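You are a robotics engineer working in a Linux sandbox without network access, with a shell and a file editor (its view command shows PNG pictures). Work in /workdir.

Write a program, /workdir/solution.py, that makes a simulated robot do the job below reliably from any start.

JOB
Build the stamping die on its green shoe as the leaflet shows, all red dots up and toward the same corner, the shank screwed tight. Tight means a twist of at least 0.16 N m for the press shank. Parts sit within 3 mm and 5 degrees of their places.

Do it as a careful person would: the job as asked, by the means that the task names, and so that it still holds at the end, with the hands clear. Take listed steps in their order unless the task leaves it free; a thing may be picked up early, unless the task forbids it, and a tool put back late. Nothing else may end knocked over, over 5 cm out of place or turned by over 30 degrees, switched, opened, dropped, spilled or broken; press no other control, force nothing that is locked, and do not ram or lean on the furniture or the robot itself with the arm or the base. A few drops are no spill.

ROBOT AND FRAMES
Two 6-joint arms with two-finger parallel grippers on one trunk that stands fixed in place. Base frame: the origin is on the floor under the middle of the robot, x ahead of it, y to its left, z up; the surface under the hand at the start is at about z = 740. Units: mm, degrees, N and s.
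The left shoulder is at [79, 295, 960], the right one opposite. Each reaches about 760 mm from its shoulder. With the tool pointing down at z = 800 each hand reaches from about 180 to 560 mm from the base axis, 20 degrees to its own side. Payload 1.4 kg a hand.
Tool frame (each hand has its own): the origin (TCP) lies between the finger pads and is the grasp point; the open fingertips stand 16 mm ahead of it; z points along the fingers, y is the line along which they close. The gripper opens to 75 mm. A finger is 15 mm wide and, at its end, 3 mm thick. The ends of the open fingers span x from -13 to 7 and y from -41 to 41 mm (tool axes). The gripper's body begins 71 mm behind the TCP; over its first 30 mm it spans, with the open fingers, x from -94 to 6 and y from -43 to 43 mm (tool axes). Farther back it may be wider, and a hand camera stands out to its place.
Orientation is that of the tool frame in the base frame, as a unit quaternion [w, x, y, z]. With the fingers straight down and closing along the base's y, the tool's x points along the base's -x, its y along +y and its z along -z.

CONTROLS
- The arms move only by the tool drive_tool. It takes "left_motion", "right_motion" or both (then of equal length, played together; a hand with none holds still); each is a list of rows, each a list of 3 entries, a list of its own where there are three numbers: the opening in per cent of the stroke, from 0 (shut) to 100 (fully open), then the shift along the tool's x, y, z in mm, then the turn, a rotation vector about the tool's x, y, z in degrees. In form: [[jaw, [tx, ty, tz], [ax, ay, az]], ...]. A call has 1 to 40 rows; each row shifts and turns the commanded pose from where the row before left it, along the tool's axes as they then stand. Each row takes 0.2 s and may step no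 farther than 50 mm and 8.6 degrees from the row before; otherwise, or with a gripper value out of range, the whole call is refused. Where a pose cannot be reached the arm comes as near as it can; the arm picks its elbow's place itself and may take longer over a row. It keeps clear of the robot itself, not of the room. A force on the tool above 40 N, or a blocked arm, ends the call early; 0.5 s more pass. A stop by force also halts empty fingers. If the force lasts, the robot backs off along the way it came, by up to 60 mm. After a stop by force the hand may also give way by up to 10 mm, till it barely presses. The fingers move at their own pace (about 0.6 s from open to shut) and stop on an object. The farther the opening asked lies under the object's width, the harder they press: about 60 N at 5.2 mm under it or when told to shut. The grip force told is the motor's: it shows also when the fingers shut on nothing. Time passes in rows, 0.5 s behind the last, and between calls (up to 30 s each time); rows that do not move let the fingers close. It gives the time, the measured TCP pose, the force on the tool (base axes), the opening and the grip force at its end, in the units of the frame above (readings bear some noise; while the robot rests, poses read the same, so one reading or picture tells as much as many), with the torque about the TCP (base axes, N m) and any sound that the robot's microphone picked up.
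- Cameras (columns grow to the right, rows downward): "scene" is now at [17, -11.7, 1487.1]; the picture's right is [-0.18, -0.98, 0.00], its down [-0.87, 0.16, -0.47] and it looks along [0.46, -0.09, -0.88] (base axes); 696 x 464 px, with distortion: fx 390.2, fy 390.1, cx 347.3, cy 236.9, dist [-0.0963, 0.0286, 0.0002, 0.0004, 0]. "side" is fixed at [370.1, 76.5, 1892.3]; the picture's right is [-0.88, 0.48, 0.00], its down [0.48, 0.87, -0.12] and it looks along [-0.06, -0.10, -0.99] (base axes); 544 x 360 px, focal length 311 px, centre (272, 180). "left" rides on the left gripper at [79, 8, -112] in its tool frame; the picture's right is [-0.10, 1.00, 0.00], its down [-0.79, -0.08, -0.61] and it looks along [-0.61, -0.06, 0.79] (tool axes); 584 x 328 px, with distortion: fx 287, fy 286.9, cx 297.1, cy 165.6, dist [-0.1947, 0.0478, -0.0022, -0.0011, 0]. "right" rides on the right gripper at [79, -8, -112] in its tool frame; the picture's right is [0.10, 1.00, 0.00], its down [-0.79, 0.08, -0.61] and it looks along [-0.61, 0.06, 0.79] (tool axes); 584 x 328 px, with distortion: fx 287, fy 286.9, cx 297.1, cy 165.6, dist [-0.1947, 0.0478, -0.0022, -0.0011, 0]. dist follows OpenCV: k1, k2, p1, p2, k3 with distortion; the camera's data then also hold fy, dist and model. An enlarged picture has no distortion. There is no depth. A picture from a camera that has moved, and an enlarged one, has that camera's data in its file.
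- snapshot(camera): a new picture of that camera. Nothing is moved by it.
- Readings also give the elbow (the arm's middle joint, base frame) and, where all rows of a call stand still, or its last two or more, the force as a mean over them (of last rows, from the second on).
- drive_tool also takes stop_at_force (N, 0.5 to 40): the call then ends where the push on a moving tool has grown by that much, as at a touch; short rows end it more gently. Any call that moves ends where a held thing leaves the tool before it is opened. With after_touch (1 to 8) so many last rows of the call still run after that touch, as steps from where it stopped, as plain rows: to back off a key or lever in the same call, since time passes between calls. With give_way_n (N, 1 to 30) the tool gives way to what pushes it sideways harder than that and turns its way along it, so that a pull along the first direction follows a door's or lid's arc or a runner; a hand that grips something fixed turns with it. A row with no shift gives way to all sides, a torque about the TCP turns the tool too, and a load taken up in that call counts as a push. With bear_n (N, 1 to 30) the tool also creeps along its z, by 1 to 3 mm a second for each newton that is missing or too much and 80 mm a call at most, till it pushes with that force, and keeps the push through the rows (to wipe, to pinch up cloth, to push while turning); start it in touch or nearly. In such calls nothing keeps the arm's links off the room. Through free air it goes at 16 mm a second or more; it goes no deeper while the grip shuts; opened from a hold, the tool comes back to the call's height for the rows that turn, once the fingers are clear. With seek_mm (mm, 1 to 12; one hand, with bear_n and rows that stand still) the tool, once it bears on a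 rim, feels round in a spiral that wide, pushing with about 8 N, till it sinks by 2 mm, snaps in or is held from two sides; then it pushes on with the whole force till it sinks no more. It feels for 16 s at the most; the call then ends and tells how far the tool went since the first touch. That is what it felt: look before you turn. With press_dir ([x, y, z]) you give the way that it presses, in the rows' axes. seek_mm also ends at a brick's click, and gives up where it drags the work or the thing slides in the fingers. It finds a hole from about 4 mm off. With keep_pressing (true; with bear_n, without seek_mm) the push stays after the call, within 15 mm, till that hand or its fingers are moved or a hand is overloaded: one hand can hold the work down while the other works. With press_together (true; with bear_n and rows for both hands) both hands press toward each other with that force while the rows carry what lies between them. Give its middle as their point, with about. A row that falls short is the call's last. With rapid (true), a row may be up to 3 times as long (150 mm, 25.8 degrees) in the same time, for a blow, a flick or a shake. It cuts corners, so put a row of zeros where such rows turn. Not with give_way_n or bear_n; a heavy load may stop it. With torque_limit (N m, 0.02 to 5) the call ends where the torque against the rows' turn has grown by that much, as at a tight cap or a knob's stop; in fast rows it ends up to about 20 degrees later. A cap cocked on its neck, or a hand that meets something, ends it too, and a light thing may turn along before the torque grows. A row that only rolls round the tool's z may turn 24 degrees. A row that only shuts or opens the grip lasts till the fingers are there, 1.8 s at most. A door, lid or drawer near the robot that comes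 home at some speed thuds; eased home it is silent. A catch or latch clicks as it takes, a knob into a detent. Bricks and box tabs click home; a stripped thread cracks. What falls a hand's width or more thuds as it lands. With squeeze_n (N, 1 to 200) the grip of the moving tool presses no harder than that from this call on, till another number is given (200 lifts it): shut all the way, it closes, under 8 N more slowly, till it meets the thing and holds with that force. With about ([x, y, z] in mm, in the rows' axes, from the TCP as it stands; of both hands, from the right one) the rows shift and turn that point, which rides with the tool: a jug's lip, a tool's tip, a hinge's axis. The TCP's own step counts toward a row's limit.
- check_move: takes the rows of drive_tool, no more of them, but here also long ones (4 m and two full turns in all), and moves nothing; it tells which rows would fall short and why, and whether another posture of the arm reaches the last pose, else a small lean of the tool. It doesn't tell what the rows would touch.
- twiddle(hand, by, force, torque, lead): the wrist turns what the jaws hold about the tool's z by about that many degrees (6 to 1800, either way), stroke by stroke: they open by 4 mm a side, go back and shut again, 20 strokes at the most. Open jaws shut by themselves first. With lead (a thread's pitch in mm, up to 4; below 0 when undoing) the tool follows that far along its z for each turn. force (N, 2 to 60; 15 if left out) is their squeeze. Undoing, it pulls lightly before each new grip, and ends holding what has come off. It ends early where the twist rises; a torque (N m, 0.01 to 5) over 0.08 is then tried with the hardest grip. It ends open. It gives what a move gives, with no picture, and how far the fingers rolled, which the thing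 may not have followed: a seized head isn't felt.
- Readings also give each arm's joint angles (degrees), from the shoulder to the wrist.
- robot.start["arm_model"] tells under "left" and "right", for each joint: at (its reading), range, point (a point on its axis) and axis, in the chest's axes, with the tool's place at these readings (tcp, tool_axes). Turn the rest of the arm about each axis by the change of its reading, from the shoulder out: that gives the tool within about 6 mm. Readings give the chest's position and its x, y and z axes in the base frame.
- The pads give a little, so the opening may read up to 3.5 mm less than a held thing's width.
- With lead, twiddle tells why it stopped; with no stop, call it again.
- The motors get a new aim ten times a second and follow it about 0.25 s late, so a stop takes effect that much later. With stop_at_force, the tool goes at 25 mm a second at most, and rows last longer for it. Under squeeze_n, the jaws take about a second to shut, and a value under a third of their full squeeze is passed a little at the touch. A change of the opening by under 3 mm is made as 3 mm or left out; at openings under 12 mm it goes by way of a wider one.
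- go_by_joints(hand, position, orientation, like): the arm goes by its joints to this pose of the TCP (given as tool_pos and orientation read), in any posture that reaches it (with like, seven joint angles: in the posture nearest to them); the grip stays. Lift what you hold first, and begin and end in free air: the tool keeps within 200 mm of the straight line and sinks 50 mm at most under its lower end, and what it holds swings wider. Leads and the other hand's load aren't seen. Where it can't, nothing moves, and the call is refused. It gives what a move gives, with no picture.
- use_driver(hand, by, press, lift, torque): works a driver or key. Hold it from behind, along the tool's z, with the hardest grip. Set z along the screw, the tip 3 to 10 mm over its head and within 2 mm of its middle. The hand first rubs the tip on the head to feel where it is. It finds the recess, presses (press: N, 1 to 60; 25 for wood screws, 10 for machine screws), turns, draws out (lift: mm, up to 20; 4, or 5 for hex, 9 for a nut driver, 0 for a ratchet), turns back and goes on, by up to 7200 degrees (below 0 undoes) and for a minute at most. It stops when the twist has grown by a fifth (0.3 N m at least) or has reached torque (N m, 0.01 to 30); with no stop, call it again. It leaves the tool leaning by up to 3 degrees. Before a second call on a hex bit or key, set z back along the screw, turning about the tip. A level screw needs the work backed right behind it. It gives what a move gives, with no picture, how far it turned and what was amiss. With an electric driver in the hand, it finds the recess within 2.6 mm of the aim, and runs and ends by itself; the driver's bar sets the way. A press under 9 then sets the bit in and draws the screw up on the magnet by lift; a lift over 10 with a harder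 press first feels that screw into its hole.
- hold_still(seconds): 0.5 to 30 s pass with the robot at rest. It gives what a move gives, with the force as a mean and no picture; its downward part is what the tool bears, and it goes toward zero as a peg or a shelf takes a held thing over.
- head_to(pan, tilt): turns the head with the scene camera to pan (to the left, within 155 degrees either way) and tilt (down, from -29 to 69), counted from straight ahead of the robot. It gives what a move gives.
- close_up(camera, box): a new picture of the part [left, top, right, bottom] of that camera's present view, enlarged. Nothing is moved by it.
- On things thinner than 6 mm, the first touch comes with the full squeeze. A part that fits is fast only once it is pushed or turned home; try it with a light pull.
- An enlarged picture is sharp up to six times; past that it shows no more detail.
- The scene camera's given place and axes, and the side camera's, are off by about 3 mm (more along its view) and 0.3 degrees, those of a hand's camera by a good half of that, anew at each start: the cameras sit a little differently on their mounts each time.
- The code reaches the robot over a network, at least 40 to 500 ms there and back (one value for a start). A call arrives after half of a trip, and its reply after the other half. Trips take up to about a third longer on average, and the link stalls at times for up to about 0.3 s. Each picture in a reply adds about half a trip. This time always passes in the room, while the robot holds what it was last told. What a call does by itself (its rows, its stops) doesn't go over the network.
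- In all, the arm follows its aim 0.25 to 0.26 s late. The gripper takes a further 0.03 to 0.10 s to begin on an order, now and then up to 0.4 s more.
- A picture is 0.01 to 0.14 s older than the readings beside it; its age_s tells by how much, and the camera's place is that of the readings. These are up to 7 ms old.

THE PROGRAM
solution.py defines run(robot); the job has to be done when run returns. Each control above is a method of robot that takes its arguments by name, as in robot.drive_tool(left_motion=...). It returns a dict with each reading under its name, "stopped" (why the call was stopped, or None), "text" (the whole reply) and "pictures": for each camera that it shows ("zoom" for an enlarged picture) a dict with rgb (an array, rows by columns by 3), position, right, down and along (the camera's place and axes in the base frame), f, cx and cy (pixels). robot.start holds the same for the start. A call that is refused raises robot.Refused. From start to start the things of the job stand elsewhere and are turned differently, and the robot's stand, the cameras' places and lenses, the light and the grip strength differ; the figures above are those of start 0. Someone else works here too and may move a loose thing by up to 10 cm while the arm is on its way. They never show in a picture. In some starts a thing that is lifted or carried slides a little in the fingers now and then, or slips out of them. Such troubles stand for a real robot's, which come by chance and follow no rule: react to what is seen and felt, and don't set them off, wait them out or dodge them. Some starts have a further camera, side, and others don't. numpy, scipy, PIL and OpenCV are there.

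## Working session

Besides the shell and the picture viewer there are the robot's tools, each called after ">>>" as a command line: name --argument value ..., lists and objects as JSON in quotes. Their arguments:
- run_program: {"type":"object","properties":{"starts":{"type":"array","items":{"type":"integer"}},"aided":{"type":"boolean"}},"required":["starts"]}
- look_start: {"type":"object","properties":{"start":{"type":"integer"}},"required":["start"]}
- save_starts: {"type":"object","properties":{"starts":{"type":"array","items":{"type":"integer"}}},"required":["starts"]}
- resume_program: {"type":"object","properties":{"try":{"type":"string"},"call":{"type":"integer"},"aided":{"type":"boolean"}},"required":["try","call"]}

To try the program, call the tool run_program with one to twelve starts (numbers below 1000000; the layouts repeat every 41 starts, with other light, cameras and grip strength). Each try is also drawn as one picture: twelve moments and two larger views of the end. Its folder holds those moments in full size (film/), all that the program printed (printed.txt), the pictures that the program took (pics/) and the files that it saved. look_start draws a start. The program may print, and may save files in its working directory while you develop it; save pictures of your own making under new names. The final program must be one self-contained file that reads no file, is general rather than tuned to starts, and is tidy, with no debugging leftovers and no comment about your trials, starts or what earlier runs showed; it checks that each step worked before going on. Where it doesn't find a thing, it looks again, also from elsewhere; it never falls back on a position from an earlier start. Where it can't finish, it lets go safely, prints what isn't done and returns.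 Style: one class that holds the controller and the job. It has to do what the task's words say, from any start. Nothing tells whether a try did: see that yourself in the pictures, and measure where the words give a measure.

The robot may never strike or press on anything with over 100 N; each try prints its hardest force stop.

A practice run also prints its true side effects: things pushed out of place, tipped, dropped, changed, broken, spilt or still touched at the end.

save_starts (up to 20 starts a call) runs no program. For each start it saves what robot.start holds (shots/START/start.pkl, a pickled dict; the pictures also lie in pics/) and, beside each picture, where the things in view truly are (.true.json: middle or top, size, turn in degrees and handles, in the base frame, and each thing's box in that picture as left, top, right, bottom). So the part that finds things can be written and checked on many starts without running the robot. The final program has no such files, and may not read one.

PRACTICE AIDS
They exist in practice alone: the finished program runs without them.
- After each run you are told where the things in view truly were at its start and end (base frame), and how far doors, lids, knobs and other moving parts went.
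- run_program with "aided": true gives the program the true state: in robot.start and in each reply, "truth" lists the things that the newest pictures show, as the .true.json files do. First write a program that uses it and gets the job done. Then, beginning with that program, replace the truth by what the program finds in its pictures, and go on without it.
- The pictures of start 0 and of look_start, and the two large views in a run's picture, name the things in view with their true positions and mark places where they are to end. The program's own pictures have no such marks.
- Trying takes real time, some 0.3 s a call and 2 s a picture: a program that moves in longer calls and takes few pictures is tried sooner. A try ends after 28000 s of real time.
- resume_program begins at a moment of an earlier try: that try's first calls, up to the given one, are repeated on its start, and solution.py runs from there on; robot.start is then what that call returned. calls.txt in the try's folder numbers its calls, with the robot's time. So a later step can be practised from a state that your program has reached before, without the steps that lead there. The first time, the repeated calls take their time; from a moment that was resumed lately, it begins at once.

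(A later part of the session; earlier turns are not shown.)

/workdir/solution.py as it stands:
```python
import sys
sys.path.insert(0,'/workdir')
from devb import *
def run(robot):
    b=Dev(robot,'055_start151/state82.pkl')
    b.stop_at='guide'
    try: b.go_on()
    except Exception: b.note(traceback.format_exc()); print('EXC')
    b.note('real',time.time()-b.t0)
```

```bash
cd /workdir; ls; cat res.sh; wc -l src/*.py
```

```text
__pycache__
build.py
c1.py
c2.py
c3.py
c4.py
cal.pkl
dev.py
devb.py
edit.py
final.py
hj.py
hp.py
kin.py
ko.py
ko2.py
lg.py
m1.py
m2.py
m3.py
meas.py
mo.py
mont.py
o1.txt
o2.txt
off.py
off2.py
pics
pl.py
probe2.pkl
q1.py
q10.py
q11.py
q12.py
q13.py
q14.py
q15.py
q2.py
q3.py
q4.py
q5.py
q6.py
q7.py
q8.py
q9.py
res.sh
runs
sc.py
se.py
shots
sim.py
sim0.txt
sim1.txt
sol.py
sol_old.py
solution.py
src
src_v1
src_v2
src_v3
src_v4
src_v5
src_v6
src_v7
src_v8
start0
sv.py
t1.py
t2.py
t_106.py
t_140.py
t_70.py
t_a.py
t_ask.py
t_ask2.py
t_ask3.py
t_ask4.py
t_ask5.py
t_ask6.py
t_b.py
t_c.py
t_d.py
t_e.py
t_f.py
t_g.py
t_reg.py
tmp_a.py
tools_list.py
v
vis.py
wrap_build.py
wrap_dev.py
#!/bin/bash
# res.sh RUN CALL : solution.py that resumes from a state ; no args: fresh dev wrapper
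if [ -n "$1" ]; then A="b=Dev(robot,'$1/state$2.pkl')"; G=go_on; else A="b=Dev(robot)"; G=build; fi
cat > /workdir/solution.py <<EE
import sys
sys.path.insert(0,'/workdir')
from devb import *
def run(robot):
    $A
    b.stop_at='$3'
    try: b.$G()
    except Exception: b.note(traceback.format_exc()); print('EXC')
    b.note('real',time.time()-b.t0)
EE
    77 src/a_geometry.py
   280 src/b_shapes.py
   441 src/c_sight.py
   118 src/d_arm.py
   115 src/e_hand.py
  1155 src/f_builder.py
  2186 total
```

```bash
cd /workdir; cat src/f_builder.py | sed -n 1,520p
```

```text
# ------------------------------------------------------------------------------------ job

# Kind, what it is aimed at, its seat there, and how far it goes in from the first touch.
STEPS = [
    ("insert", "shoe", (0, 0, 14), 10),
    ("guide", "shoe", (0, -29, 24), 9),
    ("guide", "shoe", (0, 29, 24), 9),
    ("pillar", "shoe", (-58, 0, 6), 18),
    ("pillar", "shoe", (58, 0, 6), 18),
    ("stripper", "shoe", (0, 0, 38), 80),
    ("spring", "shoe", (-58, 0, 46), 72),
    ("spring", "shoe", (58, 0, 46), 72),
    ("punch plate", "shoe", (0, 0, 78), 40),
    ("round punch", "punch plate", (-16, 0, -37), 49),
    ("square punch", "punch plate", (12, 0, -37), 49),
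    ("top plate", "punch plate", (0, 0, 12), 28),
    ("shank", "top plate", (0, 0, 11), 7),
]
IN_FINGERS = spread((0.8, 0.3, 0.8), (0.4, 1.2, 0.4))
SLIPPED = spread((3, 0.4, 3), (0.7, 5, 0.7))
IN_BLOCK = spread((1, 1, 0.1), (0.5, 0.5, 1))
# Where the hands look for what the head can't see: first along the robot's mount, then farther out.
SEARCH_POINTS = [(210, -330), (210, -100), (210, -560), (210, 180), (400, -600), (430, -350), (430, -100),
                 (430, 200), (620, -500), (620, -250)]
# Where a place is felt for, try by try: shifts along and across the hand camera's line of sight.
NUDGES = [(0, 0), (0, 0), (2, 0), (-2, 0), (0, 0), (0, 2), (0, -2), (3.5, 0), (-3.5, 0)]
GOOD_FIT, FOUND = 0.55, 0.54
ASIDE = 45                              # how far to the side a plate is held while the die under it is measured
PITCH = 1.5
SEATED, TIGHT = 0.15, 0.28              # the twists in N m at which the shank's run-in and its tightening end


class Setback(Exception):
    """A step didn't work out; the scene has to be looked at again."""


class DieBuilder:
    def __init__(self, robot):
        self.robot, self.reply = robot, robot.start
        self.lenses = robot.start["pictures"]
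        self.arms = [Arm(name, robot.start) for name in ("right", "left")]
        self.right, self.left = self.arms
        self.things, self.missing, self.failures = [], [], []
        for kind in WAYS:
            self.missing += [Frame(np.eye(4), kind=kind) for _ in range(1 + (kind in ("guide", "pillar", "spring")))]
        named = {thing.kind: thing for thing in self.missing}
        self.shoe, self.shank, self.rest = named["shoe"], named["shank"], named["rest"]
        self.places = [Place(kind, named[host], seat, depth) for kind, host, seat, depth in STEPS]
        self.stand = Place("shank", self.rest, (0, 0, 3), 7)
        self.square = Place("top plate", self.shoe, (0, 0, 90), 28)
        for part, x in zip(self.missing[-3:], (-75, -25, 25)):
            part.place = Place(part.kind, named["block"], (x, 0, 6), 24)
            part.put(named["block"], part.place.T, IN_BLOCK)
        self.ground = []                     # where things have stood, so where there is table
        self.rest_home = self.rest.middle()
        self.leans = []                      # how far off the top plate was before each straightening
        self.head, self.attempt, self.unsure, self.dropped = None, None, True, False
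        self.random = np.random.default_rng(0)
        self.mount = Frame(pose(8 * X), kind="mount")       # as it blocks the view, with a margin
        self.take(robot.start)
        for arm in self.arms:
            arm.aim = arm.q
            arm.camera.T = inv(arm.forward(arm.q)) @ camera_pose(self.lenses[arm.name])

    # ---------------------------------------------------------------- moving

    def take(self, reply):
        self.reply = reply
        for arm in self.arms:
            arm.read(reply)
        return reply

    def drive(self, arm, rows, **options):
        """Plays rows of shift and turn.  Tells whether they ran to their end."""
        motion = [[arm.jaw / 0.75, list(row[:3]), list(row[3:] / DEG)] for row in rows]
        self.take(self.robot.drive_tool(**{arm.name + "_motion": motion}, **options))
        if self.reply["stopped"]:
            arm.aim = arm.q
        if arm.held and arm.jaw == 0 and arm.gap < arm.width - 5:
            part, arm.held, self.dropped = arm.held, None, True
            self.lose(part)
            raise Setback(f"the {part.kind} slipped out of the fingers")
        if "out of reach" in self.reply["text"] and norm(self.lag(arm)) > 10:
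            arm.aim = arm.q
            raise Setback("the arm can't get there")
        return not self.reply["stopped"]

    def set_jaw(self, arm, gap, **options):
        arm.jaw = float(gap)
        self.drive(arm, [np.zeros(6)], **options)

    def follow(self, arm, path, speed, **options):
        """Moves along a dense path of joint readings, easing in and out."""
        poses = arm.forward(path)
        turning = Rotation.from_matrix(poses[1:, :3, :3] @ poses[:-1, :3, :3].transpose(0, 2, 1)).magnitude()
        effort = np.max([np.linalg.norm(np.diff(poses[:, :3, 3], axis=0), axis=1) / (0.2 * speed),
                         turning / (min(7, speed / 8) * DEG), np.abs(np.diff(path, axis=0)).max(1) / (8 * DEG)], 0)
        progress = np.r_[0, np.cumsum(effort + 1e-6)]
        count = int(np.ceil(progress[-1] + min(3, 2 * progress[-1])))
        pace = np.minimum(np.minimum(np.arange(count), np.arange(count)[::-1]) + 1, 4)
        marks = np.r_[0, np.cumsum(pace)] / pace.sum() * progress[-1]
        poses = arm.forward(np.transpose([np.interp(marks, progress, joint) for joint in path.T]))
        rows = [offset(np.eye(4), step) for step in inv(poses[:-1]) @ poses[1:]]
        arm.aim = path[-1]
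        return all(self.drive(arm, rows[k:k + 40], **options) for k in range(0, count, 40))

    def lag(self, arm):
        """How far the tool is from where it was last sent."""
        return arm.tool.T[:3, 3] - arm.placed(arm.aim)[:3, 3]

    def slide(self, arm, goal, speed=60, pressing=False, **options):
        """Moves the tool on a straight line; while it is `pressing`, from where it was last told to be."""
        start = arm.aim if pressing else arm.q
        T = arm.placed(start)
        step = offset(T, goal)
        path, room = arm.solve(np.array([moved(T, s * step) for s in np.linspace(0, 1, 12)]))
        if room[-1] < -3:
            raise Setback("out of reach")
        return self.follow(arm, path, speed, **options)

    def clearance(self, arm, path, gaps, ignore=(), load=None):
        """For each set of joint readings, the free space round the hand, the forearm and the load.  The space under
        a thing counts as filled."""
        balls = hand_balls(*gaps)
        if load is not None:
            points = apply(load.T, load.shape.edges[::3, :3])
            balls = np.vstack([balls, np.c_[points, np.abs(load.shape.edges[::3, 6])]])
        joints = apply(arm.stand(arm.errors), arm.joints_at(path + arm.errors[:6]))
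        forearm = np.stack([joints[:, 2] + s * (joints[:, 1] - joints[:, 2]) for s in (0, 0.2, 0.4, 0.6)], 1)
        points = np.concatenate([apply(arm.placed(path), balls[:, :3]), forearm], 1)
        radii = np.r_[balls[:, 3], np.full(4, 50)]
        free = np.minimum(points[..., 2] - TABLE - radii, 40)
        reach = radii.max() + 40
        least, most = points.min((0, 1)) - reach, points.max((0, 1)) + reach
        for body in self.things:
            if body is load or body in ignore:
                continue
            low, high = body.extent()
            if (low < most)[:2].all() and (high > least).all():
                probes = np.maximum(points, (-np.inf, -np.inf, low[2]))
                near = (np.abs(probes - (low + high) / 2) - (high - low) / 2).max(-1) - radii < free
                room = body.distance(probes[near]) - np.broadcast_to(radii, near.shape)[near]
                free[near] = np.minimum(free[near], room)
        return np.minimum(free.min(1), arm.off_body(path, balls))

    def lifted(self, arm, q, height):
        """The joint readings with the tool at this height at least, drawn in or out if it has to be."""
        T = arm.placed(q)
        if height <= T[2, 3]:
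            return q
        inward = (arm.base - T[:3, 3]) * [1, 1, 0]
        shifts = [inward / norm(inward) * s + Z * (height - T[2, 3]) for s in (0, 15, -15, 30, -30, 60, -60, 100)]
        options, room = arm.solve(np.array([pose(shift) @ T for shift in shifts]))
        options = np.clip(options, *(arm.limits + [4 * DEG, -4 * DEG]).T)
        free = self.clearance(arm, options, (round(arm.gap),), load=arm.held)
        return options[np.argmax(np.minimum(room, 4) + 3 * np.minimum(free, 2))]

    def travel(self, arm, goal):
        """Goes to these joint readings over the things on the table."""
        gaps = (round(arm.gap), round(max(arm.gap, arm.jaw)))
        floor = min(arm.placed(q)[2, 3] for q in (arm.q, goal))
        best = (-np.inf,)
        for height in np.arange(floor if arm.held else max(floor, TABLE + 160), TABLE + 340, 25):
            corners = [arm.q, self.lifted(arm, arm.q, height), self.lifted(arm, goal, height), goal]
            path = np.vstack([np.linspace(a, b, int(np.abs(b - a).max() / (1.5 * DEG)) + 2)
                              for a, b in zip(corners, corners[1:])])
            free = self.clearance(arm, path, gaps, load=arm.held)
            gone = np.r_[0, np.cumsum(np.linalg.norm(np.diff(arm.placed(path)[:, :3, 3], axis=0), axis=1))]
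            near_ends = np.minimum(free[0] + 0.2 * gone, free[-1] + 0.2 * (gone[-1] - gone)) - 2
            wanted = np.minimum(35 if arm.held else 25, near_ends)
            best = max(best, ((free - wanted).min(), path, free), key=lambda option: option[0])
            if best[0] >= 0:
                break
        _, path, free = best
        if free[-1] < -3:
            raise Setback("there is no room for the hand")
        if not self.follow(arm, path, 170 if arm.held else 220, **(dict(stop_at_force=15) if free.min() < 1 else {})):
            raise Setback("stopped on the way")

    def park(self, arm):
        rest = np.array([85 * arm.side, -10, 25, 70, 0, 0]) * DEG
        if np.abs(arm.q - rest).max() > 4 * DEG:
            self.travel(arm, rest)

    # --------------------------------------------------------------- looking

    def close_up(self, name, rays, most):
        """An enlarged picture of all that lies in these directions from a camera, as x and y over z."""
        lens = self.lenses[name]
        size = np.array(lens["rgb"].shape[1::-1])
        rays = np.clip(rays, -1.4, 1.4)
        square = np.minimum((rays ** 2).sum(1, keepdims=True), 2)
        k1, k2 = lens.get("dist", (0, 0))[:2]
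        pixels = rays * (1 + k1 * square + k2 * square ** 2) * lens["f"] + [lens["cx"], lens["cy"]]
        low, high = np.clip(pixels.min(0), 0, size), np.clip(pixels.max(0), 0, size)
        half = size / 2 * np.clip(((high - low) / size).max(), 1 / most, 1)
        middle = np.clip((low + high) / 2, half, size - half)
        box = [int(v) for v in (*(middle - half), *(middle + half))]
        return self.robot.close_up(camera=name, box=box)["pictures"]["zoom"]

    def overview(self):
        """The head camera's view of the table, put together from enlarged pictures."""
        f, centre = 1000, np.array([1000, 620])
        canvas = np.zeros((1240, 2000, 3), np.uint8)
        for way in itertools.product((-0.62, 0, 0.62), (-0.38, 0, 0.38)):
            tile = self.close_up("scene", way + np.outer((-1, 1), (0.33, 0.21)), 6)
            scale = f / tile["f"]
            warp = np.c_[scale * np.eye(2), centre - scale * np.array([tile["cx"], tile["cy"]])]
            cv2.warpAffine(tile["rgb"], warp, canvas.shape[1::-1], canvas, borderMode=cv2.BORDER_TRANSPARENT)
        picture = dict(rgb=canvas, f=f, cx=centre[0], cy=centre[1])
        self.head = camera_pose(tile)
        return View(picture, Frame(self.head), [self.mount, *self.things])

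    def vantage(self, arm, point, height, unlike=0 * Z):
        """Goes to where the hand's camera has a free view of a point from this height, if possible in a direction
        that is not the `unlike` one."""
        poses, rays = [], []
        for yaw, tilt in itertools.product(np.arange(0, 360, 15) * DEG, np.arange(-30, 31, 10) * DEG):
            R = rot(Z * yaw) @ rot(Y * (np.pi + tilt))
            rays.append(R @ (-0.42, 0, 0.91))
            poses.append(pose(point + rays[-1] * height / rays[-1][2] - R @ LENS, R))
        poses = np.array(poses)
        eyes = apply(poses, LENS[None])[:, 0]
        cost = self.strain(arm, poses, np.full(len(poses), 75), 0, 0, None, room=20)
        cost += 20 * ((eyes[:, 0] < 190) | (poses[:, 2, 3] < TABLE + 130))
        cost += np.abs(arm.solve(poses)[0] - arm.q).max(1) / 6 + 10 * np.maximum(np.dot(rays, unlike) - 0.7, 0)
        for body in self.things:
            if body.distance(point) > 5:
                cost += 3 * body.shape.hides(apply(inv(body.world()), point), apply(inv(body.world()), eyes))
        if cost.min() < 20:
            arm.jaw = 75.0
            self.travel(arm, arm.solve(poses[np.argmin(cost)])[0])
        return cost.min() < 20

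    def hand_view(self, arm, points):
        arm.fingers.shape = hand_shape(arm.gap)
        local = apply(inv(arm.camera.world()), points)
        picture = self.close_up(arm.name, local[:, :2] / np.maximum(local[:, 2:], 1), 3)
        return View(picture, arm.camera, [arm.fingers, self.mount, *self.things])

    def find_fingers(self, arm):
        """Measures where the hand's camera sits, by the outline of the open fingers."""
        view = self.hand_view(arm, apply(arm.tool.T, list(itertools.product((-40, 8), (-50, 50), (-30, 20)))))
        view.blockers, arm.fingers.shape.solids = [], []
        start = arm.camera.T
        if view.search([arm.fingers], arm.camera) < 0.5:
            arm.camera.T = start

    def measure_hold(self, view, part):
        """Fits the held part, also where it has slid or swung in the fingers.  Tells whether it is made out."""
        def weigh():
            seen = view.visible_edges([part])
            possible = not fast or part.place.is_under(part)
            return SimpleNamespace(T=part.T, fit=view.support(seen) * possible, count=len(seen[part]))

        def after_slide(slide):
            part.T, part.cov = pose(slide * down) @ part.seat, SLIPPED
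            view.search([part], part)
            return weigh()

        def better(old, others):
            gains = [new.fit * min(1, new.count / max(old.count, 1)) - old.fit for new in others]
            return others[np.argmax(gains)] if max(gains) > (0.15 if old.fit > GOOD_FIT else 0.07) else old

        fast = part.place and part.place.holds_fast(part)
        down, slides = -part.parent.T[2, :3] * [1, 0, 1], np.arange(0, part.shape.sizes[2] / 2, 8)
        view.refine(view.visible_edges([part]), [part], [part.seat], (4, 3, 3))
        steady = weigh()
        best = better(steady, [after_slide(slide) for slide in (slides if steady.fit < 0.7 else [0])])
        if best.fit < GOOD_FIT + 0.1:
            slips = itertools.product(slides, np.arange(-60, 61, 15) * DEG)
            view.search_among(part, [turn(Y, swing) @ pose(slide * down) @ part.seat for slide, swing in slips])
            best = better(best, [weigh()])
        part.T, part.cov = best.T, IN_FINGERS if best is steady else SLIPPED
        self.note("held", best.fit)
        if best.fit < GOOD_FIT:
            part.T, part.cov = part.seat, IN_FINGERS
            return steady.fit > GOOD_FIT - 0.08
        change = offset(part.seat, part.T)
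        if change @ np.linalg.solve(SLIPPED, change) > 16:
            part.seat = part.T
        # The part's size in the picture tells little of its distance, so that rests on how it was gripped.
        information = view.refine(view.visible_edges([part]), [part], [part.seat], (3,))
        ray = apply(part.T, part.shape.middle) - view.camera.T[:3, 3]
        doubt = np.r_[ray * 0.25 / part.shape.sizes[:2].max(), 0, 0, 0]
        keep = np.linalg.inv(np.eye(6) + information @ np.outer(doubt, doubt))
        pull = np.linalg.solve(part.cov, offset(part.seat, part.T))
        part.T = moved(part.T, np.linalg.solve(keep @ information + np.linalg.inv(part.cov), keep @ pull - pull))
        part.cov, change = IN_FINGERS, offset(part.seat, part.T)
        if change @ np.linalg.solve(IN_FINGERS, change) > 16:
            part.seat = part.T
        return True

    def sees_hold(self, arm):
        return self.measure_hold(self.hand_view(arm, arm.held.corners(20)), arm.held)

    def look(self, arm, subject, focus=None, guesses=()):
        """Measures a thing with all that it stands in or on, the held part and the tool in one picture.
        Returns the view if the thing is made out, near its last pose or one of the `guesses`."""
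        arm.expect()
        tool, held, anchor = arm.tool, arm.held, subject.parent or subject
        carry = np.vstack([tool.jacobian(anchor.T[None, :3, 3])[0], np.eye(6)[3:]])
        own, wide = anchor.cov, anchor.cov + carry @ tool.cov @ carry.T
        margin = 4 + 2.5 * np.sqrt(np.diag(wide)[:3].max()) + 15 * (anchor is not subject)
        points = [(focus or subject).corners(margin)] + ([held.corners(4)] if held else [])
        view = self.hand_view(arm, np.vstack(points + [apply(anchor.T @ T, subject.shape.middle) for T in guesses]))
        if held and not self.measure_hold(view, held):
            raise Setback(f"the {held.kind} can't be made out in the fingers")
        bodies = self.riders(anchor)
        free = [tool, *bodies]
        before = [frame.T for frame in free]
        prior = [frame.T if frame.seat is None else frame.seat for frame in free]
        anchor.cov = wide
        fit = view.search(bodies, anchor)
        anchor.cov = own
        self.note("fit", fit)
        if fit > 0.45 and anchor is not subject:
            fit, expected = view.search([subject], subject, 3), subject.T
            if guesses and (other := view.search_among(subject, guesses)) > fit + 0.08:
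                fit, prior[free.index(subject)] = other, subject.T
            else:
                subject.T = expected
        self.note("fit", fit)
        if fit < GOOD_FIT - 0.05:
            for frame, T in zip(free, before):
                frame.T = T
            return None
        information = view.refine(view.visible_edges(bodies), free, prior, (3, 5, 3, 3))
        posterior = np.linalg.inv(information + block_diag(*[np.linalg.inv(frame.cov) for frame in free]))
        arm.learn(posterior[:6, :6])
        k = 6 * free.index(anchor)
        anchor.cov = posterior[k:k + 6, k:k + 6] + spread((1, 1, 0.03), (0.01, 0.01, 0.5))
        return view

    # ------------------------------------------------------------- surveying

    def find(self, kind):
        return [thing for thing in self.things if thing.kind == kind]

    def riders(self, root):
        """A thing, and then all that stands in or on it."""
        return [root] + [body for body in self.things + self.missing if body.parent is root]

    def lose(self, thing):
        if thing.place:
            thing.place.taken = False
        thing.T, thing.parent, thing.seat, thing.last_seen = thing.world(), None, None, thing.middle()
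        for body in self.riders(thing):
            self.things.remove(body)
            self.missing.append(body)

    def regain(self, thing):
        for body in self.riders(thing):
            self.missing.remove(body)
            self.things.append(body)

    def seek(self, view, doubt, wanted, plain=False):
        """Looks for missing things in one picture and returns those that it finds.  A `plain` search takes only what
        rests on the table, away from where a closer look has failed."""
        found = []
        for root in sorted(wanted, key=lambda thing: list(WAYS).index(thing.kind)):
            if root.parent is not None:
                continue
            bodies, fits, unusual = self.riders(root), [], 0.1 if root.last_seen is None else 0.04
            for tilt in WAYS[root.kind]:
                if not fits or fits[0][0] < 0.72:
                    fits.append((view.locate(bodies, tilt, doubt) - unusual * bool(fits), root.T))
            score, root.T = max(fits, key=lambda fit: fit[0])
            self.note("seek", root.kind, score, root.middle(), root.T[:3, 2])
            if plain and any(norm(apply(T, root.shape.middle) - root.middle()) < 15 for T in root.refuted):
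                continue
            if score < FOUND and not plain and root.last_seen is not None and root.kind in HOLDS:
                score = view.locate_askew(root) - 0.06
                self.note("seek askew", root.kind, score, root.middle(), root.T[:3, 2])
            if score > FOUND:
                root.cov, root.place = ON_TABLE, None
                self.regain(root)
                view.blockers += bodies
                found.append(root)
        return found

    def refute(self, thing):
        thing.refuted.append(thing.world())
        self.lose(thing)
        raise Setback(f"the {thing.kind} isn't where it was")

    def inspect(self, thing, unlike, rivals=()):
        """Looks at a thing from near by, if possible in a direction that is not the `unlike` one, and takes the best
        of its rival poses.  Returns the direction."""
        arm = self.nearest_arm(thing.middle())
        if not self.vantage(arm, thing.middle(), 200, unlike):
            self.refute(thing)
        if rivals:
            thing.T = self.hand_view(arm, thing.corners(40)).ranked_fits([thing], rivals)[0][1]
        self.sight(arm, thing)
        return unit(thing.middle() - arm.camera.world()[:3, 3])

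    def cross_check(self, things, eye):
        """Looks from two more sides at things that were seen askew, since one picture leaves their distance open."""
        for thing in things:
            if thing.askew:
                ray = np.r_[unit(thing.middle() - eye), 0, 0, 0]
                thing.cov = ASKEW + 12 ** 2 * np.outer(ray, ray)
                self.inspect(thing, self.inspect(thing, ray[:3], thing.rivals))

    def any_direction(self):
        return unit(self.random.normal((0, 0, -1.5), 1))

    def survey(self):
        """Sees that each thing is still where it was, and finds those that aren't."""
        for arm in self.arms:
            self.park(arm)
        view = self.overview()
        for root in [thing for thing in self.things if thing.parent is None]:
            bodies, before, root.cov = self.riders(root), root.T, ASKEW if root.askew else 2 * ON_TABLE
            guests = [Frame(part.place.T, root, kind=part.kind) for part in self.missing
                      if part.place and part.place.parent is root]
            if view.share_in_sight(bodies) > 0.7 and all(view.confirm(bodies + more, 4) < 0.5 for more in ([], guests)):
                root.T = before
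                self.lose(root)
        view.blockers = [self.mount, *self.things]
        self.seek(view, 0, [thing for thing in self.missing if not thing.place], plain=True)
        for part in [thing for thing in self.things if thing.parent and not thing.built_in]:
            if view.support(view.visible_edges([part])) < 0.35:
                self.lose(part)
        for part in [thing for thing in self.missing if thing.place and thing.place.parent in self.things]:
            self.wake(self.right)
            if self.vantage(self.right, part.place.world()[:3, 3] + Z * part.shape.sizes[2] / 2, 230):
                self.regain(part)
                self.settle(self.right, part, np.arange(3, part.place.depth + 5, 3))
        view.blockers = [self.mount, *self.things]
        self.seek(view, 0, self.missing, plain=True)
        for thing in [thing for thing in self.missing if thing.last_seen is not None]:
            self.search_round(thing.last_seen, min(210 + thing.shape.sizes.max(), 320))
        view.blockers = [self.mount, *self.things]
        self.cross_check(self.seek(view, 0, self.missing), self.head[:3, 3])
        for point in SEARCH_POINTS:
            self.search_round(point, 320)
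        for thing in self.missing:
            thing.refuted = []
        self.ground += [thing.corners()[:, :2] for thing in self.things if thing.kind != "leaflet"]

    def search_round(self, point, height):
        """Looks for the missing things with a hand's camera, from this height over a point on the table."""
        if all(thing.kind == "leaflet" for thing in self.missing):
            return
        arm, point = self.nearest_arm(point), np.array([*point[:2], TABLE])
        if not self.vantage(arm, point, height, self.any_direction()):
            return
        view = self.hand_view(arm, point + 0.47 * height * np.array([X, -X, Y, -Y]))
        found = self.seek(view, spread((2, 2, 6), (1.5, 1.5, 0)), self.missing)
        for thing in found:
            thing.cov = spread((10, 10, 0.2), (0.05, 0.05, 4))
            if not thing.askew and not self.look(arm, thing):
                self.lose(thing)
        self.cross_check(found, arm.camera.world()[:3, 3])

    def nearest_arm(self, point):
        """The arm on this point's side, made ready for work."""
        arm = self.left if point[1] > 0 else self.right
        self.wake(arm)
        return arm

    def wake(self, arm):
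        """Makes room for an arm.  Before its first work, it learns its errors by looking at two large things."""
        for other in self.arms:
            if other is not arm:
                self.park(other)
        large = [thing for thing in self.things if thing.parent is None and 150 < thing.shape.sizes[0] < 250]
        for thing in sorted(large, key=lambda thing: norm(thing.middle() - arm.base - 300 * X)):
            if arm.looks < 2 and self.vantage(arm, thing.middle(), 280):
                self.look(arm, thing)

    # -------------------------------------------------------------- planning

    def strain(self, arm, poses, widths, lift, margin, part, careful=True, room=0.6):
        """What it costs to have the tool at each pose and `lift` above it; infinite where it can't be."""
        cost = np.full(len(poses), np.inf)
        tilt = np.arccos(np.clip(-poses[:, 2, 2], -1, 1)) / DEG
        index = np.flatnonzero((tilt < 70) & (np.abs(poses[:, 2, 1]) < 0.4))
        if len(index):
            q, spare = arm.solve(poses[index])
            above, left = arm.solve(raised(poses[index], lift))
            spare = np.minimum(spare, left)
            index, q, above, spare = (column[spare > 2] for column in (index, q, above, spare))
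            over_mount = np.clip((190 - apply(poses[index], LENS[None])[:, 0, 0]) / 40, 0, 1)
            cost[index] = (tilt[index] / 40) ** 2 + 3 * np.maximum(1 - spare / 14, 0) ** 2 + over_mount
            for T in self.failures:
                cost[index] += 2 * np.exp(-(((poses[index] - T) / [0.4, 0.4, 0.4, 25]) ** 2).sum((1, 2)))
            for width in set(widths[index]) if careful else ():
                same = widths[index] == width
                gaps = (width, opening(width, margin))
                off_body = np.minimum(*(arm.off_body(path[same], hand_balls(*gaps)) for path in (q, above)))
                off_body = np.maximum(off_body / 2, off_body - 10) - 1.5
                free = np.minimum(self.clearance(arm, q[same], gaps, [part]), off_body)
                cost[index[same]] += np.where(free > room, 2 * np.maximum(1 - free / 3, 0) ** 2, np.inf)
        return cost

    def grip_costs(self, arm, part, T, lift, margin, careful=True, among=None):
        """For each grip on the part at pose T: its least cost, and the part's like pose that has it."""
        holds, widths = grips(part.kind)[:2]
        alike = T @ np.array(HOLDS[part.kind][1])
        index = np.arange(len(holds)) if among is None else np.flatnonzero(among)
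        poses = (alike[None] @ holds[index, None]).reshape(-1, 4, 4)
        costs = np.full((len(holds), len(alike)), np.inf)
        costs[index] = self.strain(arm, poses, np.repeat(widths[index], len(alike)), lift, margin, part,
                                   careful).reshape(-1, len(alike))
        return costs.min(1), alike[costs.argmin(1)]

    def blindness(self, arm, place, T, grip, width):
        """The cost of how little the hand's camera would see of a place, with its part at T in this grip."""
        T = T @ pose(ASIDE * place.covered * Y)
        bodies, lens = self.riders(place.root()), self.lenses[arm.name]
        fingers = Frame(T @ grip)
        fingers.shape = hand_shape(width)
        blank = dict(lens, rgb=np.ones_like(lens["rgb"]), f=0.93 * lens["f"])
        view = View(blank, Frame(fingers.T @ arm.camera.T), [fingers, Frame(T, kind=place.kind)])
        seen = sum(map(len, view.visible_edges(bodies).values()))
        return 6 * max(0, 1 - seen / min(70, len(bodies[0].shape.edges) / 4)) ** 2
```

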